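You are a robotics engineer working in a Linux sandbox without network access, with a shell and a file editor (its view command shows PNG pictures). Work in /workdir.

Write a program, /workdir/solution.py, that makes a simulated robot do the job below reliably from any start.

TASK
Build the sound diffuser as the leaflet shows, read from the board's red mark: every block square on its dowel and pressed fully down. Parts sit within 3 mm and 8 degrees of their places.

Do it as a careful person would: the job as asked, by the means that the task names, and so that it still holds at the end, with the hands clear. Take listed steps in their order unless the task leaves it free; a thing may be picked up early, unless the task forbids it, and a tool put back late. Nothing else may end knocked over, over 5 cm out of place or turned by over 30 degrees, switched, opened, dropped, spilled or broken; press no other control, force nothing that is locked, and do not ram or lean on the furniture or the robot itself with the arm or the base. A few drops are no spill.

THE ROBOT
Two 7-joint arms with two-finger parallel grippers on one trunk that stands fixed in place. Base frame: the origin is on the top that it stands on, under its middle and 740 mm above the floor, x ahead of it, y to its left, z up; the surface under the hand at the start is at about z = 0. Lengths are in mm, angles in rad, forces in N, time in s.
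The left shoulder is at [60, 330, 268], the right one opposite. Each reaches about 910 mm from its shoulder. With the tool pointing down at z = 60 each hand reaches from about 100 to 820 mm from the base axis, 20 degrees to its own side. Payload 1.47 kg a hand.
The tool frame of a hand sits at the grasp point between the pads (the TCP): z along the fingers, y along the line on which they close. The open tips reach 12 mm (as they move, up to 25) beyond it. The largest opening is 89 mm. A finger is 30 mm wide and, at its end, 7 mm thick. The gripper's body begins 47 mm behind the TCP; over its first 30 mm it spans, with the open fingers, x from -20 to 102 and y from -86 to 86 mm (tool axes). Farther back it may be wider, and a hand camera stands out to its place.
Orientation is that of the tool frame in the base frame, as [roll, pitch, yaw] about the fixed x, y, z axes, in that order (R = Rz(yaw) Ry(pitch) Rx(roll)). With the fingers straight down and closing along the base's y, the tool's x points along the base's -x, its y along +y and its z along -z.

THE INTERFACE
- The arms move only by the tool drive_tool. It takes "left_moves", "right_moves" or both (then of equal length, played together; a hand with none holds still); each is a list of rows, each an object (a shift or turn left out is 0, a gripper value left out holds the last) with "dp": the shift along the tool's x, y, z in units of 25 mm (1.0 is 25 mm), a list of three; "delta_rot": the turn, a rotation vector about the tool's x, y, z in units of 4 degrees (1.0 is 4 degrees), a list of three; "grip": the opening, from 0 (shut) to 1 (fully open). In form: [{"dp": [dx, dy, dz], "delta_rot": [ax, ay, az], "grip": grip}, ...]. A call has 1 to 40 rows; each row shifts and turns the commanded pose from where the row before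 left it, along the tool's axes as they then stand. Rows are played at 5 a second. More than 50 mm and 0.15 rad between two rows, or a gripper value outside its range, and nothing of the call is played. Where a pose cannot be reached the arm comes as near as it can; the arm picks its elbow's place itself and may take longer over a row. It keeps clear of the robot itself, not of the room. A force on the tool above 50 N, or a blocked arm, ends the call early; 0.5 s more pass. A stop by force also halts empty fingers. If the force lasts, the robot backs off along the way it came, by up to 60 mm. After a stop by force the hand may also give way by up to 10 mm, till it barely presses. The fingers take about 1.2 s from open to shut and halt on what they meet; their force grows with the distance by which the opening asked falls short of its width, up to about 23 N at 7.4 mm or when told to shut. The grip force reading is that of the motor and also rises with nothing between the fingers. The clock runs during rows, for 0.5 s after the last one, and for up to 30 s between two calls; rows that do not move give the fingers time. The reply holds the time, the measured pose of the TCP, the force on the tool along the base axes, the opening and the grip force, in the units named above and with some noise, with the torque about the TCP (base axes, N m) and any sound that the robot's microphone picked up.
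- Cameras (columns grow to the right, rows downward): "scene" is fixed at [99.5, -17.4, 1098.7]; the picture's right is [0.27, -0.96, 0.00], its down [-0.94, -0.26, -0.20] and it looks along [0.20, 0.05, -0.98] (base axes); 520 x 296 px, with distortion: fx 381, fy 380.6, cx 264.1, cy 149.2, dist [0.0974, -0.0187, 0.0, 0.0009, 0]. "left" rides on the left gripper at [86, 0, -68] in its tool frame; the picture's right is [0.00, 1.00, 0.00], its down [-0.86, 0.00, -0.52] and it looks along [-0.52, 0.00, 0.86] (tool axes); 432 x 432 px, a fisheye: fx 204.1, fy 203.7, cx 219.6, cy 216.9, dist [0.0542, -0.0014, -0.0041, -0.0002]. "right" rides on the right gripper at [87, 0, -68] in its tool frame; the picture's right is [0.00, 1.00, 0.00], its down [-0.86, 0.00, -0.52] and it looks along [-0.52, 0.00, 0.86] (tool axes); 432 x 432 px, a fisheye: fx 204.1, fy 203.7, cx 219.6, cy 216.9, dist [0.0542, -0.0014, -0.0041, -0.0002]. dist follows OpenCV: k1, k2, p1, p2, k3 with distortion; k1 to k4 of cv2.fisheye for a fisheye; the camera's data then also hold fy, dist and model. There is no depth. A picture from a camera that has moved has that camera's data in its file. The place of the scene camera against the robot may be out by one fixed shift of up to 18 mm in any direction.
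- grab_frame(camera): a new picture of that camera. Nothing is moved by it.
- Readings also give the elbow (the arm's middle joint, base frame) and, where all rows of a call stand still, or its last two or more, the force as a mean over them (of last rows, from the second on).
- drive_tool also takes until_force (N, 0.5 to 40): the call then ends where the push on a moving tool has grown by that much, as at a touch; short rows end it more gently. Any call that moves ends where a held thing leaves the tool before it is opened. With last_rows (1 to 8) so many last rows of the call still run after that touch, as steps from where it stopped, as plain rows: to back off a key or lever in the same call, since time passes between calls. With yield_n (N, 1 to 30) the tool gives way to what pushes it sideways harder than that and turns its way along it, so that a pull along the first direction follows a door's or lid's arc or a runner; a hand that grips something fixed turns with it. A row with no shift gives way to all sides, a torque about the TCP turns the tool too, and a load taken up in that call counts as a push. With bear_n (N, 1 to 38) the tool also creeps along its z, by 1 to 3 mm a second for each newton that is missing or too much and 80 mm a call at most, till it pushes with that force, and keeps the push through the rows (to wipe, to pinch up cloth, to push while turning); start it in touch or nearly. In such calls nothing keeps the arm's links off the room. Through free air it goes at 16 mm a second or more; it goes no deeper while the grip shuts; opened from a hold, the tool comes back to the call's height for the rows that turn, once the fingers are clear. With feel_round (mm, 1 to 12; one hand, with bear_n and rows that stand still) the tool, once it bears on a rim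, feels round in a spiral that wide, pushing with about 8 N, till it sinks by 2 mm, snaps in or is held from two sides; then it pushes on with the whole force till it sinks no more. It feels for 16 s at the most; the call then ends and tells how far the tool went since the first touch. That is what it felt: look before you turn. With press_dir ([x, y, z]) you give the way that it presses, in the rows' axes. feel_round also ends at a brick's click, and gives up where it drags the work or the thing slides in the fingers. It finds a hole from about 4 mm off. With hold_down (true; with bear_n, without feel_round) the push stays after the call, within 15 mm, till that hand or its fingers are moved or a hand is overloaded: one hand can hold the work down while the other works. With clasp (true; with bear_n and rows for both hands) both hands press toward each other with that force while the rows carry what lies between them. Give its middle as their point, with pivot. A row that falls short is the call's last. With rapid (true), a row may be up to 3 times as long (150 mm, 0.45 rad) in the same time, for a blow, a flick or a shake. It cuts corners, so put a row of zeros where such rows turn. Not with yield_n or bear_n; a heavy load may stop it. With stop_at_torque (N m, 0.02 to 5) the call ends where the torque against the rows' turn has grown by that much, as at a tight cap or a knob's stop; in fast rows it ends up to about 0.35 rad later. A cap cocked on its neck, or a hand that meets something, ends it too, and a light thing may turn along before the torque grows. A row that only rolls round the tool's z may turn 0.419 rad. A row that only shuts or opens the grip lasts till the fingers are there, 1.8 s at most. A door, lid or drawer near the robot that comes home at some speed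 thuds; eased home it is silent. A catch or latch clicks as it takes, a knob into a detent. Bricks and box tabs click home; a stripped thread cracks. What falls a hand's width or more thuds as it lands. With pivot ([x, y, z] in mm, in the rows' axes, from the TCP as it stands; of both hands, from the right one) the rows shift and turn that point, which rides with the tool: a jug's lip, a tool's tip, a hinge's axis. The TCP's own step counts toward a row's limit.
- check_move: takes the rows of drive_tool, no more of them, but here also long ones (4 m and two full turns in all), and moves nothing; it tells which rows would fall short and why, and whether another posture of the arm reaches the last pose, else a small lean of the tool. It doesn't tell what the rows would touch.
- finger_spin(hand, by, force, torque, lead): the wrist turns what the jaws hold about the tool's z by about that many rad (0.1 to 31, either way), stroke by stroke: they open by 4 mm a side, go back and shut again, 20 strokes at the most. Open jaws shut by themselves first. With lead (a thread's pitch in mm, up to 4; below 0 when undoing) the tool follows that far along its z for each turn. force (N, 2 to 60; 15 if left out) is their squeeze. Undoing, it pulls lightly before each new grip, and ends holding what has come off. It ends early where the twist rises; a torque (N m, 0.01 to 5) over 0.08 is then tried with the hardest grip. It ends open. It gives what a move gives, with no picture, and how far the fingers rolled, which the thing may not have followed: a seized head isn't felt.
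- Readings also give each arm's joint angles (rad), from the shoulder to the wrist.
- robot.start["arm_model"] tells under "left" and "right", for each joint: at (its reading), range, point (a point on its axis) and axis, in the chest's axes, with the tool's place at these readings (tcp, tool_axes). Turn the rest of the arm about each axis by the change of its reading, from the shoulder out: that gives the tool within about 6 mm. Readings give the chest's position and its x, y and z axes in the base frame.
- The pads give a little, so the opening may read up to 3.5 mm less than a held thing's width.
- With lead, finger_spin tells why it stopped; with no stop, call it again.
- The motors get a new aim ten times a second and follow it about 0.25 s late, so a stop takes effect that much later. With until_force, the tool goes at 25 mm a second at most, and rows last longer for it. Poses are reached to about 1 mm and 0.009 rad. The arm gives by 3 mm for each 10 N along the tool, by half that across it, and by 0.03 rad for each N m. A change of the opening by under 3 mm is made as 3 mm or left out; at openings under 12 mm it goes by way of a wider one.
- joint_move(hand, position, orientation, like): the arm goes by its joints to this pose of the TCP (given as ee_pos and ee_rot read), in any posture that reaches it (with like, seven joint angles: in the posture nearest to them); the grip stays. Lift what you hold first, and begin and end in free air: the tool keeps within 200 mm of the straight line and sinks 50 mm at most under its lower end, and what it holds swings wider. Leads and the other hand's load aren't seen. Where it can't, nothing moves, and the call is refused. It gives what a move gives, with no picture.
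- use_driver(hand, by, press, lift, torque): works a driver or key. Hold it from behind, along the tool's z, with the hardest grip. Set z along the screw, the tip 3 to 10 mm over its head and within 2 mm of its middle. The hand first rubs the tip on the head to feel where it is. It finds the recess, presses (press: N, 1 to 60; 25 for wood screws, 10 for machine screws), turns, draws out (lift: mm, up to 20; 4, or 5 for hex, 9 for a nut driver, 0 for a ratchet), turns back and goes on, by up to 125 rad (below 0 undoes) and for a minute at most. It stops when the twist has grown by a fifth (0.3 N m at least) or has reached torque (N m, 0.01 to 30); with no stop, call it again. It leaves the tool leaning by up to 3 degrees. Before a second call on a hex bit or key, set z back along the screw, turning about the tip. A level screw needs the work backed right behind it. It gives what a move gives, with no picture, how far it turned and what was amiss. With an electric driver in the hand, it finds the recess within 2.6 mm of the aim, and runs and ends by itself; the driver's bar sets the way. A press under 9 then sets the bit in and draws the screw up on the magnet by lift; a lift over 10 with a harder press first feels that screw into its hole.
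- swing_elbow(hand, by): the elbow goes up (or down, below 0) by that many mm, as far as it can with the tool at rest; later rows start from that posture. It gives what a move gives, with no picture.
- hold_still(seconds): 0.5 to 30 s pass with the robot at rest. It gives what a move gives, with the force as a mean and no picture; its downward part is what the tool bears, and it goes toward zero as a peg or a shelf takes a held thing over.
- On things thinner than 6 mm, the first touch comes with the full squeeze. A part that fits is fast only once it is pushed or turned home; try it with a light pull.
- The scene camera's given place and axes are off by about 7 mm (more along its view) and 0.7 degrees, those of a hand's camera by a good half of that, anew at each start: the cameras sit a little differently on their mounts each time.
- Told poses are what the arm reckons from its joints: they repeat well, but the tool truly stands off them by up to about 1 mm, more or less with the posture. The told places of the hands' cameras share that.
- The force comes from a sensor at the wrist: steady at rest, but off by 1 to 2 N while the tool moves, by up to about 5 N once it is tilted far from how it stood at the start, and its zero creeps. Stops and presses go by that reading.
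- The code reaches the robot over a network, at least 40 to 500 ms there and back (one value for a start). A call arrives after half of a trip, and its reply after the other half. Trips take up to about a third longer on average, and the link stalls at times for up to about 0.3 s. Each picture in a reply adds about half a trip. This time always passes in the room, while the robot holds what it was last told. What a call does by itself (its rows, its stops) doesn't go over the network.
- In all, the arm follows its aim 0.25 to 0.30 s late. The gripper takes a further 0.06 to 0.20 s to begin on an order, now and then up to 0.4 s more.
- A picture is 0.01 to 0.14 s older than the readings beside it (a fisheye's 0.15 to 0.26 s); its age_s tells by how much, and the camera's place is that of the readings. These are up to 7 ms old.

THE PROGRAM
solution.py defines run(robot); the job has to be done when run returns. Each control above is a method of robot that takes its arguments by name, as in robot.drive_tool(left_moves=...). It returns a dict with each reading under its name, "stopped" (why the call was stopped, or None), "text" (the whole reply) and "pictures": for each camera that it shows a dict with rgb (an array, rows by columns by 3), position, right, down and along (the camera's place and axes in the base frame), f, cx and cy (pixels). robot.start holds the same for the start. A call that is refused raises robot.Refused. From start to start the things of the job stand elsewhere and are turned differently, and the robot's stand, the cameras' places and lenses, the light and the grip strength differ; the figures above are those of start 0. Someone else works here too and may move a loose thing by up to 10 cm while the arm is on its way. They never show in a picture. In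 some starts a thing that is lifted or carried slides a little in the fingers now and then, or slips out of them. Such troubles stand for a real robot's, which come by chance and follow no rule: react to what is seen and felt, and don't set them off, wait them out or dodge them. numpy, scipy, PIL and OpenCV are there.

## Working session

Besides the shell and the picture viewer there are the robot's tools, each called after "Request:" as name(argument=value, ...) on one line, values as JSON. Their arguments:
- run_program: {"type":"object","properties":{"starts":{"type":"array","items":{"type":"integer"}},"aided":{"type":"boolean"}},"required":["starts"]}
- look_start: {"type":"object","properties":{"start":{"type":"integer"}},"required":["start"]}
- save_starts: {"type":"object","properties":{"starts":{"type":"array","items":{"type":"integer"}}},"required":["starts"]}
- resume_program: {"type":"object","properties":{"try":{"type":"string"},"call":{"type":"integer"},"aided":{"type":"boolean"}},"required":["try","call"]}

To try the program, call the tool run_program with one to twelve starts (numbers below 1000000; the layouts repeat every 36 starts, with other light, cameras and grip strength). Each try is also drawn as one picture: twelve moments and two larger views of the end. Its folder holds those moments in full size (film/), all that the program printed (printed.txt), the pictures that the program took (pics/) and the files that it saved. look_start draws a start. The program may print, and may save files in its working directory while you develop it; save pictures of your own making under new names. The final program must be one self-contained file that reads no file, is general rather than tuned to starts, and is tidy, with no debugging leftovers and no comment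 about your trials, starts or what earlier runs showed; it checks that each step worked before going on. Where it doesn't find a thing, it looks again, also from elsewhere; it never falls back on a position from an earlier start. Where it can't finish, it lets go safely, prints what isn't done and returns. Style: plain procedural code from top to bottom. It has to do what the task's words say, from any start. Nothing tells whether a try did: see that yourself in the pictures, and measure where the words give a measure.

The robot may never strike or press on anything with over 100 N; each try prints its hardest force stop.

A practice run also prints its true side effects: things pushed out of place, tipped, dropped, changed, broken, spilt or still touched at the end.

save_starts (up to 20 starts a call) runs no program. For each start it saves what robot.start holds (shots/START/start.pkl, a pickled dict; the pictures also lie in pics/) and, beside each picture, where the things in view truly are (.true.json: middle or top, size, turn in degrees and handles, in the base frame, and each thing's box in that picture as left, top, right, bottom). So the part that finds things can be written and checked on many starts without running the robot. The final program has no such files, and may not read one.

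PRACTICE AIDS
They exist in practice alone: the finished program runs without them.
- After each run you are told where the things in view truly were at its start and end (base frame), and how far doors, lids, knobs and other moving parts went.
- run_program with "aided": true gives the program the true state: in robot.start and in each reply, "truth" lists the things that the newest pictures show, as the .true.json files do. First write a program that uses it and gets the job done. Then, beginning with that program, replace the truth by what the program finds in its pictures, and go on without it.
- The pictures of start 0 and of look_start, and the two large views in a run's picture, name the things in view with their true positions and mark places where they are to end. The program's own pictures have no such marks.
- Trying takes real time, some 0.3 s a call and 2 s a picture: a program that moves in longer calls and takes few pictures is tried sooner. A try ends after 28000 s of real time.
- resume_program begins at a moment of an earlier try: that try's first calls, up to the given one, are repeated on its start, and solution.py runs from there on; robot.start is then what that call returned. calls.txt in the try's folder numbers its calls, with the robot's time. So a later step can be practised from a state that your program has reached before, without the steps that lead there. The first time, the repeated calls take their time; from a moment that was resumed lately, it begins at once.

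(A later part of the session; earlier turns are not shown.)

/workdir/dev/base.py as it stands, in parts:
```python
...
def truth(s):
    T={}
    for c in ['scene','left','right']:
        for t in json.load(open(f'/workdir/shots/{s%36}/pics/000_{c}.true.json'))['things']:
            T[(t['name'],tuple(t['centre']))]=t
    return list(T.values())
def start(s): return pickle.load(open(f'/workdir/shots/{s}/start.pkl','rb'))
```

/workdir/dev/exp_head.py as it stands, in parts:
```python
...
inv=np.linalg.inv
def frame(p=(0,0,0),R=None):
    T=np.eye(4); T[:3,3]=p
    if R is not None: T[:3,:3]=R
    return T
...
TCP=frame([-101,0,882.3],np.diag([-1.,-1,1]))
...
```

View /workdir/v/a.png

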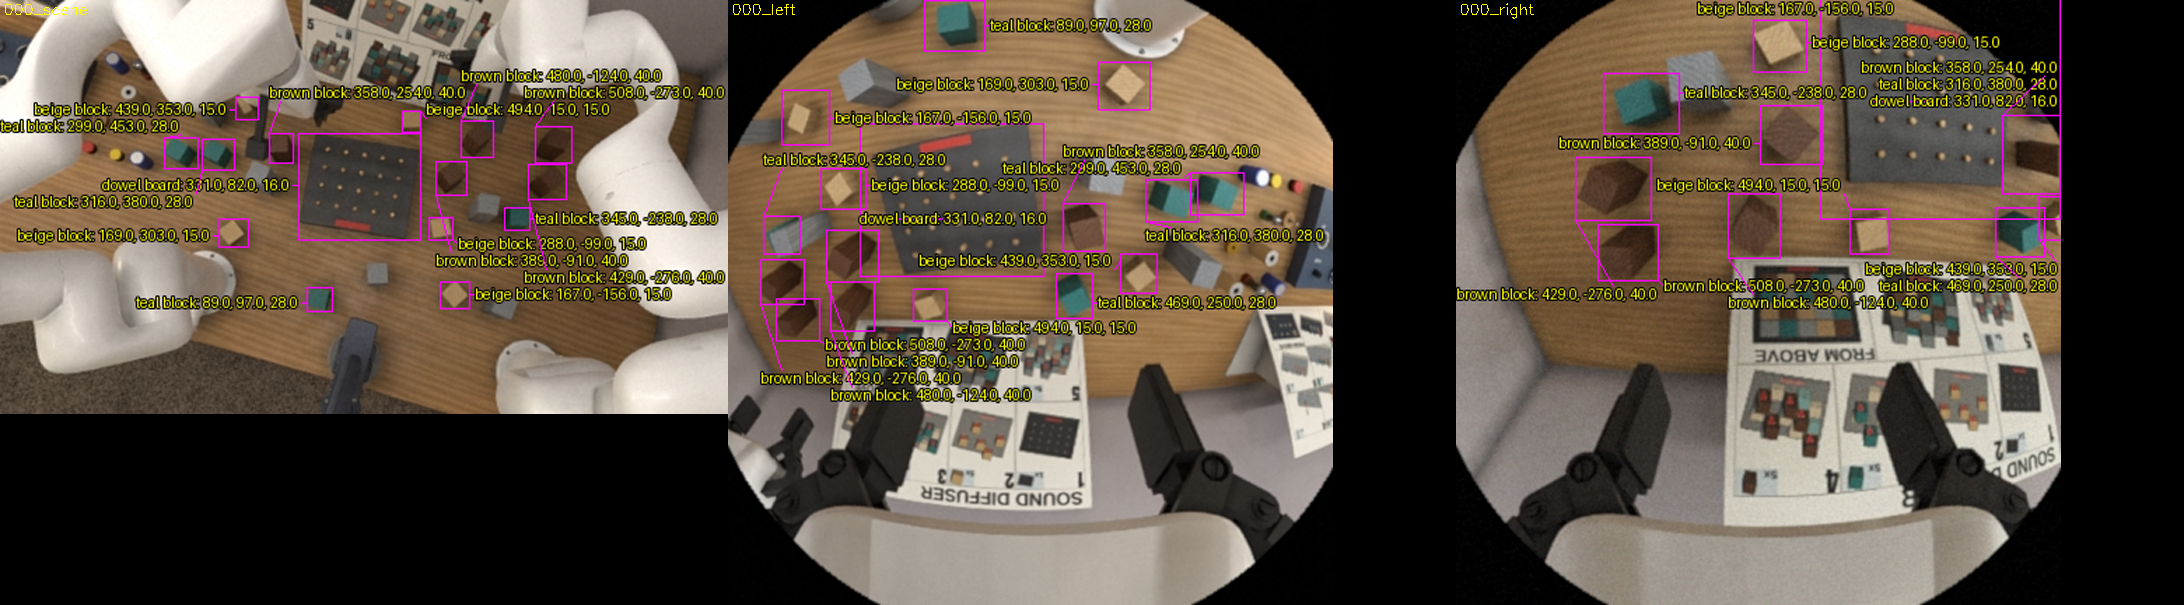

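```bash
mkdir -p /workdir/src && cd /workdir/src && cat > p1_geom.py <<'EOF'
"""Builds the sound diffuser: reads the leaflet, then sets each block on its dowel, the shortest first.

Lengths are in mm, angles in rad. A pose is a 4 x 4 matrix. A thing is a dict with the pose of its
middle and its half sizes. All that is known about the robot and the table is kept in the dict `job`.
"""
import itertools

import cv2
import numpy as np
from numpy.linalg import inv, norm
from scipy import ndimage
from scipy.spatial.distance import cdist
from scipy.spatial.transform import Rotation

HANDS = ("left", "right")
OTHER = {"left": "right", "right": "left"}


# ---------------------------------------------------------------- geometry

def shift(x=0.0, y=0.0, z=0.0):
    pose = np.eye(4)
    pose[:3, 3] = x, y, z
    return pose


def turn(axis, angle):
    """The turn about "x", "y" or "z"; an array of angles gives an array of poses."""
    i, j = {"x": (1, 2), "y": (2, 0), "z": (0, 1)}[axis]
    pose = np.tile(np.eye(4), np.shape(angle) + (1, 1))
    pose[..., i, i] = pose[..., j, j] = np.cos(angle)
    pose[..., j, i] = np.sin(angle)
    pose[..., i, j] = -pose[..., j, i]
    return pose


def twist(step):
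    """The pose for a shift and a rotation vector."""
    pose = shift(*step[:3])
    pose[:3, :3] = cv2.Rodrigues(np.asarray(step[3:], float))[0]
    return pose


def put(pose, points):
    return np.asarray(points, float) @ pose[..., :3, :3].swapaxes(-1, -2) + pose[..., None, :3, 3]


def rotvec(pose):
    return Rotation.from_matrix(pose[:3, :3]).as_rotvec()


def yaw_of(pose):
    return np.arctan2(pose[1, 0], pose[0, 0])


def wrap(angle, period=2 * np.pi):
    return (angle + period / 2) % period - period / 2


def lattice(*axes):
    return np.stack(np.meshgrid(*axes, indexing="ij"), -1).reshape(-1, len(axes)).astype(float)


def box(pose, *half):
    return {"pose": pose, "half": np.array(half, float)}


def box_distances(boxes, points):
    """Signed distances, boxes by points."""
    local = put(inv(np.array([b["pose"] for b in boxes])), points)
    out = np.abs(local) - np.array([b["half"] for b in boxes])[:, None]
    return norm(np.maximum(out, 0), axis=2) + np.minimum(out.max(2), 0)


def pointing_down(x, y, z, yaw):
    """A tool pose with the fingers down and the camera on the side that yaw points to."""
    return shift(x, y, z) @ turn("z", yaw) @ turn("x", np.pi)


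EOF
cat > p2_arm.py <<'EOF'
# ---------------------------------------------------------------- the arms
# The figures are the right arm's, stretched upward from its shoulder; the left is its mirror image.

MIRROR = {"right": np.eye(4), "left": np.diag([1.0, -1, 1, 1])}
SHOULDER = shift(60, -330, 268)
JOINT_AXES = "zyzyzyz"
JOINT_POINTS = np.array([[0, 0, 0], [0, 0, 0], [0, 0, 293], [52.5, 0, 293],
                         [-25, 0, 635.5], [-25, 0, 635.5], [-101, 0, 732.5]])
TOOL_AT_ZERO = shift(-101, 0, 882.3) @ turn("z", np.pi)
JOINT_LOW = np.array([-2.8, -1.85, -2.8, 0.65, -2.85, -1.5, -2.7])
JOINT_HIGH = np.array([2.8, 1.9, 2.8, 3.08, 2.85, 2.9, 2.7])
LINK_TUBES = [  # link, radius, centre line
    (0, 46, [(0, 0, -260), (0, 0, -100)]),
    (1, 48, [(0, 0, -100), (0, 0, 0), (0, 75, 0)]),
    (2, 48, [(0, 75, 0), (0, 75, 105), (0, 0, 105), (0, 0, 200)]),
    (3, 45, [(0, 0, 200), (52, 0, 293), (52, -75, 293)]),
    (4, 42, [(52, -75, 293), (-25, -70, 365), (-25, 0, 365), (-25, 0, 480)]),
    (5, 40, [(-25, 0, 480), (-25, 0, 520), (-25, -55, 590), (-25, -55, 635)]),
    (6, 42, [(-25, 30, 635), (-25, 0, 635), (-101, 0, 640), (-101, 0, 720)])]


def link_poses(q):
    """How each link of the right arm has moved from its place at zero, the base first."""
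    poses = [SHOULDER]
    for axis, point, angle in zip(JOINT_AXES, JOINT_POINTS, q):
        poses.append(poses[-1] @ shift(*point) @ turn(axis, angle) @ shift(*-point))
    return poses


def tool_pose(hand, q):
    return MIRROR[hand] @ link_poses(q)[7] @ TOOL_AT_ZERO @ MIRROR[hand]


def postures(hand, pose):
    """All joint angles that give the tool this pose, in steps of the last joint."""
    goal = inv(SHOULDER) @ MIRROR[hand] @ pose @ MIRROR[hand]
    q7 = np.arctan2(goal[1, 3], goal[0, 3]) - yaw_of(goal) + np.radians(np.arange(720) // 2)
    side = np.resize([1, -1], len(q7))
    hand_link = goal @ turn("z", np.pi - q7) @ shift(*JOINT_POINTS[5] - TOOL_AT_ZERO[:3, 3])
    wx, wy, wz = np.einsum("nij,ni->jn", hand_link[:, :3, :3], hand_link[:, :3, 3])
    upper, fore = np.diff(JOINT_POINTS[[1, 3, 5]] @ [1j, 0, 1])
    with np.errstate(invalid="ignore"):
        reach = wx ** 2 + wy ** 2 + wz ** 2 - abs(upper) ** 2 - abs(fore) ** 2
        q4 = np.angle(upper / fore) + np.arccos(reach / (2 * abs(upper * fore)))
        along = (upper * np.exp(-1j * q4) + fore).real
        q6 = side * np.arccos(along / np.hypot(wx, wz)) - np.arctan2(wx, wz)
    q5 = np.arctan2(wy, -wx * np.cos(q6) - wz * np.sin(q6))
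    r = hand_link @ turn("y", -q6) @ turn("z", -q5) @ turn("y", -q4)
    q = np.stack([np.arctan2(r[:, 1, 2], r[:, 0, 2]), np.arccos(np.clip(r[:, 2, 2], -1, 1)),
                  np.arctan2(r[:, 2, 1], -r[:, 2, 0]), q4, q5, q6, q7], 1)
    q = wrap(np.vstack([q, q * [1, -1, 1, 1, 1, 1, 1] + [np.pi, 0, np.pi, 0, 0, 0, 0]]))
    return q[((q > JOINT_LOW) & (q < JOINT_HIGH)).all(1)]


def balls(points, radius):
    return np.column_stack([points, np.full(len(points), radius)])


def tube(line, radius):
    return balls(np.vstack([np.linspace(a, b, int(norm(np.subtract(b, a)) / (0.7 * radius)) + 2)
                            for a, b in zip(line, line[1:])]), radius)


def moved(pose, shape):
    return np.column_stack([put(pose, shape[:, :3]), shape[:, 3]])


LINK_SHAPES = [tube(line, radius) for _, radius, line in LINK_TUBES]


def arm_shapes(hand, q):
    """Each link of the arm as balls (x, y, z, radius)."""
    return [moved(MIRROR[hand] @ pose, shape) for pose, shape in zip(link_poses(q), LINK_SHAPES)]


def tip_reach(opening):
    """How far the finger tips reach beyond the TCP."""
    return np.sqrt(55 ** 2 - (opening / 2 - 9) ** 2) - 29.9


def gripper_shape(opening):
    """The gripper as balls in the tool frame."""
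    pad, tip = opening / 2, tip_reach(opening)
    x, outer, up = lattice(np.linspace(-15, 15, 7), [0, 1], np.linspace(0.5, 58, 9)).T
    finger = balls(np.column_stack([x, pad + 0.5 + outer * (6 + 0.47 * up), tip - up]), 0.5)
    knuckle = tube([(0, pad + 22, tip - 56), (0, pad + 38, tip - 78), (0, 45, -85)], 11)
    side = np.vstack([finger, knuckle])
    return np.vstack([side, side * [1, -1, 1, 1],
                      balls(lattice([-5, 10], np.linspace(-40, 40, 7), [-62, -80]), 16),
                      balls(lattice([-8, 8], [-27, 0, 27], [-102, -130, -160]), 30),
                      tube([(-40, 0, -92), (-40, 0, -105)], 20),
                      tube([(37, 0, -120), (88, 0, -86), (88, 0, -76)], 20)])


EOF
cd /workdir/dev && cat > t_ik.py <<'EOF'
exec(open('../src/p1_geom.py').read()+open('../src/p2_arm.py').read())
import pickle,time
np.set_printoptions(precision=2,suppress=True,linewidth=200)
for s in range(0,36,2):
    r=pickle.load(open(f'/workdir/shots/{s}/start.pkl','rb'))
    o=[]
    for h in HANDS:
        q=np.array(r[h+'_joint angles']); T=tool_pose(h,q); t=time.time(); Q=postures(h,T); dt=time.time()-t
        e=max(abs(tool_pose(h,x)-T).max() for x in Q[::20])
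        sh=np.vstack(arm_shapes(h,q))
        o+=[T[:3,3].round(),q,len(Q),round(abs(Q-q).max(1).min(),2),round(e,5)]
    print(s,*o,(sh[:,1]-sh[:,3]).min().round())
print(dt,len(gripper_shape(50)),len(sh))
for p in [(430,-330,-60),(430,-170,60),(260,-110,150),(320,-340,-135),(380,-250,150),(260,-330,0)]:
    T=pointing_down(p[0],p[1],320,np.radians(p[2])); Q=postures('right',T); q=Q[(Q[:,[0,2,4]]**2).sum(1).argmin()]
    q=Q[(abs(Q[:,[2,4]])).sum(1).argmin()]
    sh=np.vstack(arm_shapes('right',q)+[moved(T,gripper_shape(89))])
    print(p,q,(sh[:,:3]-sh[:,3:]).min(0),(sh[:,:3]+sh[:,3:]).max(0))
EOF
python3 t_ik.py
```

```text
0 [345. 185. 346.] [ 1.06 -0.6  -0.41  2.19 -0.23  1.52 -2.42] 259 0.02 0.0 [ 485. -109.  278.] [ 0.41  0.01  0.07  1.89  0.    1.25 -2.66] 115 0.0 0.0 -417.0
2 [536.  31. 263.] [ 0.06  0.35  0.61  1.56 -0.2   1.3  -2.45] 81 0.02 0.0 [ 457. -397.  276.] [-1.14 -0.4   0.84  2.15  0.31  1.28  2.7 ] 246 0.02 0.0 -455.0
4 [434. 386. 281.] [-0.94 -0.45  0.67  2.22  0.28  1.29  2.74] 272 0.09 0.0 [ 666. -330.  217.] [ 0.62  0.64 -0.88  1.42  0.49  1.31  2.86] 80 0.41 0.0 -401.0
6 [463. -23. 352.] [ 0.65  0.21  0.08  1.42 -0.02  1.51 -2.41] 104 0.04 0.0 [ 186. -710.  309.] [-1.22 -0.27 -0.02  2.08 -0.01  1.32  1.9 ] 215 0.03 0.0 -752.0
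8 [459. -58. 223.] [ 0.62  0.3   0.17  1.68 -0.06  1.17 -2.33] 82 0.01 0.0 [ 374. -467.  304.] [-1.06 -0.55  0.51  2.26  0.26  1.38  2.48] 292 0.01 0.0 -509.0
10 [444. 129. 286.] [ 0.87 -0.16 -0.36  2.04 -0.06  1.26 -2.61] 176 0.02 0.0 [ 454. -207.  255.] [ 1.61 -0.54 -1.1   2.15 -0.5   1.29 -2.42] 245 0.0 0.0 -560.0
12 [413. 339. 285.] [-0.95 -0.61  0.73  2.27  0.4   1.37  2.73] 294 0.06 0.0 [461. -38. 252.] [ 0.41  0.07  0.23  1.89 -0.02  1.18 -2.5 ] 139 0.07 0.0 -396.0
14 [388. 252. 336.] [ 0.61 -0.51 -0.28  2.19 -0.14  1.45 -2.77] 286 0.17 0.0 [ 444. -131.  276.] [ 0.94 -0.17 -0.43  2.07 -0.07  1.23 -2.6 ] 186 0.05 0.0 -455.0
16 [370. 127. 347.] [ 1.06 -0.4  -0.39  2.06 -0.15  1.46 -2.42] 182 0.01 0.0 [ 509. -348.  251.] [ 1.48 -0.48 -1.32  2.04 -0.49  1.27 -2.79] 200 0.14 0.0 -569.0
18 [428. 177. 302.] [ 0.69 -0.28 -0.26  2.11 -0.07  1.31 -2.68] 226 0.02 0.0 [ 428. -179.  285.] [ 1.43 -0.46 -0.87  2.14 -0.36  1.32 -2.44] 240 0.0 0.0 -537.0
20 [459. -58. 223.] [ 0.6   0.3   0.2   1.68 -0.06  1.17 -2.33] 82 0.03 0.0 [ 335. -426.  353.] [-0.88 -0.69  0.36  2.23  0.23  1.57  2.54] 286 0.0 0.0 -468.0
22 [471. 180. 285.] [ 1.49 -0.28 -1.02  2.02 -0.25  1.28 -2.58] 173 0.0 0.0 [ 454. -227.  252.] [ 1.62 -0.65 -1.12  2.17 -0.59  1.34 -2.38] 254 0.01 0.0 -584.0
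24 [370. 279. 316.] [ 0.96 -0.71 -0.56  2.29 -0.36  1.49 -2.6 ] 330 0.01 0.0 [ 665. -329.  216.] [ 0.66  0.67 -0.94  1.41  0.54  1.33  2.83] 80 0.35 0.0 -399.0
26 [414. 206. 278.] [ 0.66 -0.36 -0.28  2.24 -0.1   1.25 -2.71] 274 0.09 0.0 [ 437. -151.  289.] [ 1.45 -0.34 -0.88  2.07 -0.27  1.31 -2.47] 196 0.02 0.0 -506.0
28 [381. 263. 324.] [ 1.16 -0.72 -0.67  2.22 -0.42  1.52 -2.5 ] 304 0.0 0.0 [ 377. -108.  340.] [ 0.84 -0.32 -0.19  2.04 -0.06  1.42 -2.48] 165 0.01 0.0 -473.0
30 [391. -30. 287.] [ 0.75  0.04  0.08  1.83 -0.    1.28 -2.31] 139 0.06 0.0 [  68. -730.  329.] [-1.53 -0.27 -0.02  2.03 -0.01  1.38  1.59] 208 0.02 0.0 -773.0
32 [451. 428. 329.] [-1.26 -0.41  0.83  2.    0.3   1.43  2.62] 173 0.02 0.0 [386. -66. 330.] [ 0.65 -0.2   0.03  1.96  0.01  1.38 -2.46] 131 0.03 0.0 -437.0
34 [341. 313. 344.] [ 0.96 -0.85 -0.55  2.26 -0.4   1.64 -2.59] 344 0.01 0.0 [462. -30. 268.] [ 0.44  0.09  0.21  1.83 -0.02  1.23 -2.48] 116 0.05 0.0 -393.0
0.0005109310150146484 330 72
(430, -330, -60) [ 0.   -0.37  0.    2.14  0.    1.37  1.05] [ -60.38 -450.    -38.  ] [ 512.45 -207.    663.48]
(430, -170, 60) [ 0.41 -0.26  0.    2.05  0.    1.35 -0.64] [ -42.37 -453.57  -38.  ] [512.45 -73.79 666.92]
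(260, -110, 150) [ 0.83 -0.62  0.    2.33  0.    1.43 -1.79] [ -84.75 -520.85  -38.  ] [314.64 -27.55 645.5 ]
(320, -340, -135) [-0.04 -0.76  0.    2.41 -0.    1.49  2.32] [-151.52 -443.65  -38.  ] [ 389.34 -204.28  630.34]
(380, -250, 150) [ 0.24 -0.51 -0.    2.25 -0.    1.4  -2.37] [ -82.52 -471.36  -38.  ] [ 434.64 -167.55  655.4 ]
(260, -330, 0) [ 0.   -0.98  0.    2.51  0.    1.62  0.  ] [-200. -450.  -38.] [ 368.  -207.   609.3]
```

```bash
cd /workdir && cat > dev/survey_tail.py <<'EOF'
import pickle, time
np.set_printoptions(precision=2, suppress=True, linewidth=200)
def told(r, h):
    T = shift(*r[h + "_ee_pos"]); T[:3, :3] = Rotation.from_euler("xyz", r[h + "_ee_rot"]).as_matrix(); return T
def best(h, T):
    Q = postures(h, T); Q = Q[np.argsort(abs(Q[:, [2, 4]]).sum(1))]
    for q in Q:
        sh = np.vstack(arm_shapes('right', q))
        if (sh[:, 1] - sh[:, 3]).min() > -475: return q
def run(robot):
    r = robot.start; log = []; t0 = time.time(); print('t0', t0)
    moves = {}
    for h in HANDS:
        T = told(r, h); d = np.array([min(0, 450 - T[0, 3]), 0, max(0, 320 - T[2, 3])])
        moves[h + '_moves'] = [{'dp': (T[:3, :3].T @ d / 6 / 25).tolist()}] * 6
    r = robot.drive_tool(**moves); print(r['stopped'])
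    P = [(320, -340, -135), (440, -330, -60), (440, -170, 60), (260, -110, 150), (380, -280, 150)]
    def jm(h, p):
        T = MIRROR[h] @ pointing_down(p[0], p[1], 320, np.radians(p[2])) @ MIRROR[h]; q = best(h, T)
        try:
            r = robot.joint_move(hand=h, position=T[:3, 3].tolist(), orientation=Rotation.from_matrix(T[:3, :3]).as_euler('xyz').tolist(), like=q.tolist())
        except robot.Refused as e:
            print('REFUSED', h, p, e); return robot.hold_still(seconds=.5)
        print(h, p, q, np.array(r[h + '_joint angles']) - q, r['stopped'], r['clock'])
        return r
    order = {h: P if r[h + '_joint angles'][6] > 0 else P[::-1] for h in HANDS}
    def shot(h, p):
        r = jm(h, p); g = robot.grab_frame(camera=h)
        log.append((h, g['pictures'][h], {k: v for k, v in r.items() if k not in ('pictures', 'truth')}, g.get('truth')))
    shot('left', order['left'][0])
    for p in order['right']: shot('right', p)
    for p in order['left'][1:]: shot('left', p)
    if told(robot.start, 'right')[1, 3] + told(robot.start, 'left')[1, 3] < -330:
        shot('right', (420, -520, -80)); shot('right', (230, -580, -150))
    pickle.dump(log, open('log.pkl', 'wb')); print('t1', time.time() - t0)
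EOF
python3 - <<'EOF'
import pickle,json,sys
sys.path.insert(0,'dev')
from base import *
for s in range(36):
    r=start(s); T=truth(s); ys=[t['centre'][1] for t in T if 'block' in t['name']]
    print(s, round((r['right_ee_pos'][1]+r['left_ee_pos'][1])/2), min(ys),max(ys),[t['centre'][:2] for t in T if 'board' in t['name']], np.round(r['right_ee_pos']),np.round(r['left_ee_pos']))
EOF
```

```text
0 38 -276.0 453.0 [[331.0, 82.0]] [ 485. -108.  278.] [345. 185. 346.]
1 -149 -445.0 229.0 [[356.0, -159.0]] [ 404. -362.  352.] [458.  63. 252.]
2 -184 -449.0 253.0 [[343.0, -140.0]] [ 457. -398.  276.] [536.  31. 263.]
3 63 -425.0 301.0 [[266.0, -14.0]] [ 365. -141.  316.] [378. 267. 342.]
4 28 -308.0 436.0 [[362.0, 103.0]] [ 665. -330.  216.] [434. 386. 281.]
5 -178 -766.0 37.0 [[343.0, -340.0]] [ 550. -330.  272.] [462. -25. 272.]
6 -367 -740.0 43.0 [[289.0, -336.0]] [ 186. -710.  309.] [463. -24. 353.]
7 -296 -656.0 117.0 [[300.0, -299.0]] [ 372. -521.  341.] [385. -70. 336.]
8 -262 -648.0 27.0 [[332.0, -330.0]] [ 374. -467.  304.] [460. -57. 224.]
9 74 -329.0 445.0 [[381.0, 36.0]] [456. -75. 248.] [405. 224. 260.]
10 -38 -477.0 293.0 [[319.0, -42.0]] [ 455. -206.  255.] [444. 129. 286.]
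11 -55 -382.0 435.0 [[324.0, 54.0]] [ 665. -330.  216.] [407. 220. 301.]
12 150 -297.0 430.0 [[391.0, 65.0]] [461. -38. 252.] [413. 339. 285.]
13 51 -250.0 484.0 [[344.0, 61.0]] [498. -89. 242.] [342. 190. 352.]
14 60 -365.0 366.0 [[196.0, 59.0]] [ 444. -132.  276.] [388. 252. 336.]
15 164 -291.0 509.0 [[342.0, 104.0]] [462. -30. 317.] [405. 359. 298.]
16 -110 -457.0 318.0 [[263.0, -45.0]] [ 509. -347.  251.] [371. 126. 347.]
17 35 -458.0 351.0 [[345.0, -10.0]] [ 374. -116.  303.] [344. 186. 335.]
18 0 -414.0 317.0 [[343.0, -40.0]] [ 428. -178.  285.] [427. 178. 302.]
19 267 -273.0 490.0 [[274.0, 114.0]] [388.  52. 284.] [348. 483. 352.]
20 -242 -605.0 128.0 [[251.0, -189.0]] [ 335. -426.  353.] [459. -58. 223.]
21 -180 -569.0 260.0 [[218.0, -145.0]] [ 360. -339.  314.] [462. -21. 347.]
22 -23 -268.0 401.0 [[293.0, 10.0]] [ 454. -226.  252.] [472. 180. 285.]
23 -122 -375.0 290.0 [[343.0, -40.0]] [ 665. -330.  216.] [382.  85. 344.]
24 -26 -345.0 462.0 [[343.0, 60.0]] [ 665. -330.  216.] [370. 279. 316.]
25 -357 -664.0 -38.0 [[343.0, -340.0]] [ 186. -710.  317.] [463.  -3. 311.]
26 28 -386.0 335.0 [[343.0, -40.0]] [ 437. -151.  289.] [414. 206. 279.]
27 -42 -441.0 368.0 [[345.0, -40.0]] [ 666. -330.  216.] [391. 247. 294.]
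28 77 -340.0 387.0 [[297.0, 61.0]] [ 377. -108.  340.] [381. 263. 324.]
29 -191 -579.0 259.0 [[320.0, -123.0]] [ 408. -422.  299.] [461.  40. 250.]
30 -380 -762.0 -41.0 [[385.0, -440.0]] [  68. -731.  329.] [391. -30. 288.]
31 47 -424.0 366.0 [[343.0, -40.0]] [ 366. -141.  352.] [398. 235. 284.]
32 181 -352.0 463.0 [[343.0, 60.0]] [386. -66. 331.] [452. 428. 330.]
33 54 -352.0 463.0 [[343.0, 60.0]] [380. -96. 328.] [335. 203. 345.]
34 142 -310.0 444.0 [[311.0, 43.0]] [462. -30. 268.] [342. 313. 344.]
35 -71 -473.0 279.0 [[340.0, -65.0]] [ 378. -267.  327.] [446. 126. 242.]
```

```bash
cd /workdir && python3 - <<'EOF'
s=open('dev/survey_tail.py').read()
a=s.index("    if told(robot.start, 'right')"); b=s.index("    pickle.dump")
s=s[:a]+"""    by = [t['centre'][1] for l in log for t in (l[3]['things'] if isinstance(l[3], dict) and 'things' in l[3] else l[3]) if 'dowel board' in t['name']][0]
    if by < -280: shot('right', (420, -560, -80)); shot('right', (230, -600, -150))
    elif by < -110: shot('right', (420, -450, -80)); shot('right', (270, -490, -150))
"""+s[b:]
s=s.replace("    by = ","    pickle.dump(log, open('log.pkl', 'wb'))\n    by = ")
open('dev/survey_tail.py','w').write(s)
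EOF
cat src/p1_geom.py src/p2_arm.py dev/survey_tail.py > solution.py
```

```text
(no output)
```

Request:
run_program(starts=[36,41,47,66], aided=true)

```text
start 36: the program ran to its end; ended at 30 s after 21 calls; force stops 0; side effects: none; picture: runs/008_start36/film.png
truly, at the start (base frame, mm): dowel board middle [331.0, 82.0, 16.0], turned -84.0 degrees; beige block middle [439.0, 353.0, 15.0], turned 44.0 degrees; beige block middle [494.0, 15.0, 15.0], turned 16.0 degrees; beige block middle [169.0, 303.0, 15.0], turned -36.0 degrees; beige block middle [288.0, -99.0, 15.0], turned -153.0 degrees; beige block middle [167.0, -156.0, 15.0], turned 56.0 degrees; teal block middle [89.0, 97.0, 28.0], turned 2.0 degrees; teal block middle [345.0, -238.0, 28.0], turned -167.0 degrees; teal block middle [299.0, 453.0, 28.0], turned 77.0 degrees; teal block middle [316.0, 380.0, 28.0], turned 79.0 degrees; teal block middle [469.0, 250.0, 28.0], turned -61.0 degrees; brown block middle [508.0, -273.0, 40.0], turned -7.0 degrees; brown block middle [389.0, -91.0, 40.0], turned 141.0 degrees; brown block middle [358.0, 254.0, 40.0], turned 16.0 degrees; brown block middle [429.0, -276.0, 40.0], turned 54.0 degrees; brown block middle [480.0, -124.0, 40.0], turned -123.0 degrees
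truly, at the end (base frame, mm): dowel board middle [331.0, 82.0, 16.0], turned -84.0 degrees; beige block middle [439.0, 353.0, 15.0], turned 44.0 degrees; beige block middle [494.0, 15.0, 15.0], turned 16.0 degrees; beige block middle [169.0, 303.0, 15.0], turned -36.0 degrees; beige block middle [288.0, -99.0, 15.0], turned -153.0 degrees; beige block middle [167.0, -156.0, 15.0], turned 56.0 degrees; teal block middle [89.0, 97.0, 28.0], turned 2.0 degrees; teal block middle [345.0, -238.0, 28.0], turned -167.0 degrees; teal block middle [299.0, 453.0, 28.0], turned 77.0 degrees; teal block middle [316.0, 380.0, 28.0], turned 79.0 degrees; teal block middle [469.0, 250.0, 28.0], turned -61.0 degrees; brown block middle [508.0, -273.0, 40.0], turned -7.0 degrees; brown block middle [389.0, -91.0, 40.0], turned 141.0 degrees; brown block middle [358.0, 254.0, 40.0], turned 16.0 degrees; brown block middle [429.0, -276.0, 40.0], turned 54.0 degrees; brown block middle [480.0, -124.0, 40.0], turned -123.0 degrees
t0 1798071169.6125455
None
left (380, -280, 150) [ 0.15 -0.53  0.    2.27 -0.    1.4  -2.46] [ 0.02 -0.   -0.02  0.   -0.01 -0.    0.01] None 3.4
right (380, -280, 150) [ 0.15 -0.53  0.    2.27 -0.    1.4  -2.46] [ 0.03  0.   -0.02 -0.   -0.01  0.    0.01] None 6.1
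right (260, -110, 150) [ 0.4  -0.66  0.31  2.33  0.19  1.46 -1.99] [-0.02 -0.    0.02 -0.    0.    0.   -0.  ] None 7.8
right (440, -170, 60) [ 0.4  -0.23  0.    2.02  0.    1.35 -0.65] [-0.02  0.    0.02 -0.    0.01  0.   -0.  ] None 10.6
right (440, -330, -60) [ 0.   -0.34  0.    2.12  0.    1.36  1.05] [-0.02 -0.    0.01  0.    0.01 -0.   -0.01] None 13.8
right (320, -340, -135) [-0.04 -0.76  0.    2.41 -0.    1.49  2.32] [ 0.03 -0.   -0.02  0.   -0.02  0.    0.02] None 16.6
left (260, -110, 150) [ 0.4  -0.66  0.31  2.33  0.19  1.46 -1.99] [-0.02 -0.    0.01  0.    0.01  0.   -0.02] None 19.1
left (440, -170, 60) [ 0.4  -0.23  0.    2.02  0.    1.35 -0.65] [-0.01 -0.    0.02  0.    0.   -0.   -0.  ] None 22.7
left (440, -330, -60) [ 0.   -0.34  0.    2.12  0.    1.36  1.05] [-0.02  0.    0.01 -0.    0.    0.   -0.  ] None 25.9
left (320, -340, -135) [-0.04 -0.76  0.    2.41 -0.    1.49  2.32] [ 0.03 -0.   -0.02  0.   -0.01 -0.    0.01] None 29.4
t1 32.84859585762024

start 41: the program crashed; ended at 28 s after 21 calls; force stops 0; side effects: none; picture: runs/008_start41/film.png
truly, at the start (base frame, mm): dowel board middle [343.0, -340.0, 16.0], turned -90.0 degrees; beige block middle [123.0, -255.0, 15.0], turned -168.0 degrees; beige block middle [390.0, -763.0, 15.0], turned -127.0 degrees; beige block middle [434.0, 2.0, 15.0], turned -127.0 degrees; beige block middle [432.0, -546.0, 15.0], turned 158.0 degrees; beige block middle [280.0, -638.0, 15.0], turned 2.0 degrees; teal block middle [355.0, -119.0, 28.0], turned -118.0 degrees; teal block middle [178.0, -524.0, 28.0], turned 62.0 degrees; teal block middle [158.0, -435.0, 28.0], turned -141.0 degrees; teal block middle [259.0, -142.0, 28.0], turned 170.0 degrees; teal block middle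 [487.0, -461.0, 28.0], turned 139.0 degrees; brown block middle [50.0, -616.0, 40.0], turned 162.0 degrees; brown block middle [153.0, -92.0, 40.0], turned 31.0 degrees; brown block middle [93.0, -537.0, 40.0], turned -146.0 degrees; brown block middle [315.0, -526.0, 40.0], turned 91.0 degrees; brown block middle [280.0, -766.0, 40.0], turned 39.0 degrees
truly, at the end (base frame, mm): dowel board middle [343.0, -340.0, 16.0], turned -90.0 degrees; beige block middle [123.0, -255.0, 15.0], turned -168.0 degrees; beige block middle [390.0, -763.0, 15.0], turned -127.0 degrees; beige block middle [434.0, 2.0, 15.0], turned -127.0 degrees; beige block middle [432.0, -546.0, 15.0], turned 158.0 degrees; beige block middle [280.0, -638.0, 15.0], turned 2.0 degrees; teal block middle [355.0, -119.0, 28.0], turned -118.0 degrees; teal block middle [178.0, -524.0, 28.0], turned 62.0 degrees; teal block middle [158.0, -435.0, 28.0], turned -141.0 degrees; teal block middle [259.0, -142.0, 28.0], turned 170.0 degrees; teal block middle [487.0, -461.0, 28.0], turned 139.0 degrees; brown block middle [50.0, -616.0, 40.0], turned 162.0 degrees; brown block middle [153.0, -92.0, 40.0], turned 31.0 degrees; brown block middle [93.0, -537.0, 40.0], turned -146.0 degrees; brown block middle [315.0, -526.0, 40.0], turned 91.0 degrees; brown block middle [280.0, -766.0, 40.0], turned 39.0 degrees
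t0 1798071172.8437712
None
left (380, -280, 150) [ 0.15 -0.53  0.    2.27 -0.    1.4  -2.46] [ 0.03  0.   -0.02 -0.   -0.01 -0.    0.02] None 4.2
right (320, -340, -135) [-0.04 -0.76  0.    2.41 -0.    1.49  2.32] [ 0.03 -0.01 -0.02  0.01 -0.01 -0.    0.02] None 6.8
right (440, -330, -60) [ 0.   -0.34  0.    2.12  0.    1.36  1.05] [-0.   -0.    0.   -0.    0.   -0.   -0.01] None 9.2
right (440, -170, 60) [ 0.4  -0.23  0.    2.02  0.    1.35 -0.65] [-0.02  0.    0.02 -0.    0.01  0.   -0.01] None 12.1
right (260, -110, 150) [ 0.4  -0.66  0.31  2.33  0.19  1.46 -1.99] [ 0.03  0.   -0.02  0.   -0.02 -0.    0.01] None 14.5
right (380, -280, 150) [ 0.15 -0.53  0.    2.27 -0.    1.4  -2.46] [ 0.03  0.   -0.02 -0.   -0.01  0.    0.02] None 16.8
left (260, -110, 150) [ 0.4  -0.66  0.31  2.33  0.19  1.46 -1.99] [-0.02 -0.    0.01 -0.    0.    0.   -0.01] None 19.0
left (440, -170, 60) [ 0.4  -0.23  0.    2.02  0.    1.35 -0.65] [-0.02 -0.    0.02  0.    0.   -0.   -0.  ] None 22.3
left (440, -330, -60) [ 0.   -0.34  0.    2.12  0.    1.36  1.05] [-0.02  0.    0.02 -0.    0.01  0.   -0.  ] None 25.1
left (320, -340, -135) [-0.04 -0.76  0.    2.41 -0.    1.49  2.32] [ 0.03 -0.   -0.02  0.   -0.02  0.    0.02] None 27.6
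Traceback (most recent call last):
  File "solution.py", line 208, in run
    if by < -280: shot('right', (420, -560, -80)); shot('right', (230, -600, -150))
                  ~~~~^^^^^^^^^^^^^^^^^^^^^^^^^^^
  File "solution.py", line 201, in shot
    r = jm(h, p); g = robot.grab_frame(camera=h)
  File "solution.py", line 194, in jm
    r = robot.joint_move(hand=h, position=T[:3, 3].tolist(), orientation=Rotation.from_matrix(T[:3, :3]).as_euler('xyz').tolist(), like=q.tolist())
                                                                                                                                        ^^^^^^^^
AttributeError: 'NoneType' object has no attribute 'tolist'

start 47: the program ran to its end; ended at 38 s after 21 calls; force stops 0; side effects: none; picture: runs/008_start47/film.png
truly, at the start (base frame, mm): dowel board middle [324.0, 54.0, 16.0], turned -90.0 degrees; beige block middle [425.0, 260.0, 15.0], turned 32.0 degrees; beige block middle [467.0, -265.0, 15.0], turned 129.0 degrees; beige block middle [332.0, 262.0, 15.0], turned -14.0 degrees; beige block middle [216.0, -213.0, 15.0], turned 80.0 degrees; beige block middle [407.0, -133.0, 15.0], turned -126.0 degrees; teal block middle [258.0, -382.0, 28.0], turned 102.0 degrees; teal block middle [263.0, 238.0, 28.0], turned 117.0 degrees; teal block middle [350.0, 325.0, 28.0], turned -126.0 degrees; teal block middle [213.0, 435.0, 28.0], turned 68.0 degrees; brown block middle [203.0, -105.0, 40.0], turned 169.0 degrees; brown block middle [51.0, 206.0, 40.0], turned -173.0 degrees; brown block middle [140.0, -47.0, 40.0], turned 131.0 degrees; brown block middle [378.0, -322.0, 40.0], turned 138.0 degrees; brown block middle [279.0, -129.0, 40.0], turned -11.0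 degrees; grey block middle [171.0, 118.0, 53.0], turned 3.0 degrees
truly, at the end (base frame, mm): dowel board middle [324.0, 54.0, 16.0], turned -90.0 degrees; beige block middle [425.0, 260.0, 15.0], turned 32.0 degrees; beige block middle [467.0, -265.0, 15.0], turned 129.0 degrees; beige block middle [332.0, 262.0, 15.0], turned -14.0 degrees; beige block middle [216.0, -213.0, 15.0], turned 80.0 degrees; beige block middle [407.0, -133.0, 15.0], turned -126.0 degrees; teal block middle [86.0, 417.0, 28.0], turned 165.0 degrees; teal block middle [258.0, -382.0, 28.0], turned 102.0 degrees; teal block middle [263.0, 238.0, 28.0], turned 117.0 degrees; teal block middle [350.0, 325.0, 28.0], turned -126.0 degrees; teal block middle [213.0, 435.0, 28.0], turned 68.0 degrees; brown block middle [203.0, -105.0, 40.0], turned 169.0 degrees; brown block middle [51.0, 206.0, 40.0], turned -173.0 degrees; brown block middle [140.0, -47.0, 40.0], turned 131.0 degrees; brown block middle [378.0, -322.0, 40.0], turned 138.0 degrees; brown block middle [279.0, -129.0, 40.0], turned -11.0 degrees
t0 1798071169.3261502
stopped in row 6 (right hand): the arm was blocked (forearm on something outside); the commanded pose is now the measured one
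left (380, -280, 150) [ 0.15 -0.53  0.    2.27 -0.    1.4  -2.46] [ 0.02 -0.   -0.02  0.01 -0.01 -0.01  0.01] None 5.7
right (380, -280, 150) [ 0.15 -0.53  0.    2.27 -0.    1.4  -2.46] [ 0.03  0.   -0.02 -0.   -0.01  0.    0.01] None 9.9
right (260, -110, 150) [ 0.4  -0.66  0.31  2.33  0.19  1.46 -1.99] [-0.02 -0.    0.01 -0.    0.01  0.   -0.01] None 12.9
right (440, -170, 60) [ 0.4  -0.23  0.    2.02  0.    1.35 -0.65] [-0.03  0.    0.02 -0.    0.01  0.   -0.01] None 17.0
right (440, -330, -60) [ 0.   -0.34  0.    2.12  0.    1.36  1.05] [-0.02 -0.    0.02  0.    0.01 -0.   -0.01] None 20.7
right (320, -340, -135) [-0.04 -0.76  0.    2.41 -0.    1.49  2.32] [ 0.03  0.   -0.02 -0.   -0.01  0.    0.02] None 23.8
left (260, -110, 150) [ 0.4  -0.66  0.31  2.33  0.19  1.46 -1.99] [-0.02 -0.    0.01  0.    0.01  0.   -0.01] None 26.8
left (440, -170, 60) [ 0.4  -0.23  0.    2.02  0.    1.35 -0.65] [-0.01  0.    0.01 -0.    0.    0.01 -0.01] None 30.8
left (440, -330, -60) [ 0.   -0.34  0.    2.12  0.    1.36  1.05] [-0.01 -0.    0.01 -0.    0.01 -0.   -0.  ] None 34.4
left (320, -340, -135) [-0.04 -0.76  0.    2.41 -0.    1.49  2.32] [ 0.03 -0.   -0.02  0.   -0.01  0.    0.02] None 37.6
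t1 36.716559648513794

start 66: the program crashed; ended at 34 s after 21 calls; force stops 0; side effects: none; picture: runs/008_start66/film.png
truly, at the start (base frame, mm): dowel board middle [385.0, -441.0, 16.0], turned 110.0 degrees; beige block middle [274.0, -131.0, 15.0], turned -12.0 degrees; beige block middle [465.0, -620.0, 15.0], turned 127.0 degrees; beige block middle [179.0, -273.0, 15.0], turned 122.0 degrees; beige block middle [85.0, -762.0, 15.0], turned -118.0 degrees; beige block middle [183.0, -422.0, 15.0], turned 171.0 degrees; teal block middle [333.0, -89.0, 28.0], turned 172.0 degrees; teal block middle [335.0, -655.0, 28.0], turned -174.0 degrees; teal block middle [504.0, -92.0, 28.0], turned -103.0 degrees; teal block middle [503.0, -173.0, 28.0], turned 14.0 degrees; teal block middle [198.0, -545.0, 28.0], turned -34.0 degrees; brown block middle [196.0, -717.0, 40.0], turned -72.0 degrees; brown block middle [259.0, -41.0, 40.0], turned -163.0 degrees; brown block middle [403.0, -687.0, 40.0], turned 19.0 degrees; brown block middle [116.0, -491.0, 40.0], turned 102.0 degrees; brown block middle [414.0, -753.0, 40.0], turned 36.0 degrees
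truly, at the end (base frame, mm): dowel board middle [385.0, -441.0, 16.0], turned 110.0 degrees; beige block middle [274.0, -131.0, 15.0], turned -12.0 degrees; beige block middle [465.0, -620.0, 15.0], turned 127.0 degrees; beige block middle [179.0, -273.0, 15.0], turned 122.0 degrees; beige block middle [85.0, -762.0, 15.0], turned -118.0 degrees; beige block middle [183.0, -422.0, 15.0], turned 171.0 degrees; teal block middle [333.0, -89.0, 28.0], turned 172.0 degrees; teal block middle [335.0, -655.0, 28.0], turned -174.0 degrees; teal block middle [504.0, -92.0, 28.0], turned -103.0 degrees; teal block middle [503.0, -173.0, 28.0], turned 14.0 degrees; teal block middle [198.0, -545.0, 28.0], turned -34.0 degrees; brown block middle [196.0, -717.0, 40.0], turned -72.0 degrees; brown block middle [259.0, -41.0, 40.0], turned -163.0 degrees; brown block middle [403.0, -687.0, 40.0], turned 19.0 degrees; brown block middle [116.0, -491.0, 40.0], turned 102.0 degrees; brown block middle [414.0, -753.0, 40.0], turned 36.0 degrees
t0 1798071169.5453255
None
left (380, -280, 150) [ 0.15 -0.53  0.    2.27 -0.    1.4  -2.46] [ 0.02 -0.   -0.02  0.   -0.01 -0.    0.01] None 4.0
right (320, -340, -135) [-0.04 -0.76  0.    2.41 -0.    1.49  2.32] [ 0.03  0.   -0.02  0.   -0.01  0.    0.02] None 7.4
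right (440, -330, -60) [ 0.   -0.34  0.    2.12  0.    1.36  1.05] [ 0.01 -0.   -0.01  0.   -0.   -0.   -0.  ] None 10.6
right (440, -170, 60) [ 0.4  -0.23  0.    2.02  0.    1.35 -0.65] [-0.01  0.    0.01 -0.    0.    0.   -0.  ] None 14.3
right (260, -110, 150) [ 0.4  -0.66  0.31  2.33  0.19  1.46 -1.99] [ 0.03  0.01 -0.02  0.   -0.02 -0.    0.02] None 17.6
right (380, -280, 150) [ 0.15 -0.53  0.    2.27 -0.    1.4  -2.46] [ 0.03  0.   -0.02 -0.   -0.01  0.    0.01] None 20.0
left (260, -110, 150) [ 0.4  -0.66  0.31  2.33  0.19  1.46 -1.99] [-0.02 -0.01  0.02  0.    0.01  0.   -0.01] None 22.4
left (440, -170, 60) [ 0.4  -0.23  0.    2.02  0.    1.35 -0.65] [-0.03  0.    0.02 -0.    0.01 -0.   -0.01] None 25.8
left (440, -330, -60) [ 0.   -0.34  0.    2.12  0.    1.36  1.05] [-0.03 -0.    0.02  0.    0.01  0.   -0.01] None 29.6
left (320, -340, -135) [-0.04 -0.76  0.    2.41 -0.    1.49  2.32] [ 0.03 -0.   -0.02  0.01 -0.01 -0.    0.02] None 32.9
Traceback (most recent call last):
  File "solution.py", line 208, in run
    if by < -280: shot('right', (420, -560, -80)); shot('right', (230, -600, -150))
                  ~~~~^^^^^^^^^^^^^^^^^^^^^^^^^^^
  File "solution.py", line 201, in shot
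    r = jm(h, p); g = robot.grab_frame(camera=h)
  File "solution.py", line 194, in jm
    r = robot.joint_move(hand=h, position=T[:3, 3].tolist(), orientation=Rotation.from_matrix(T[:3, :3]).as_euler('xyz').tolist(), like=q.tolist())
                                                                                                                                        ^^^^^^^^
AttributeError: 'NoneType' object has no attribute 'tolist'
```

```bash
ls /workdir/runs
```

```text
003_start0
004_start0
005_start0
006_start0
007_start0
008_start36
008_start41
008_start47
008_start66
```

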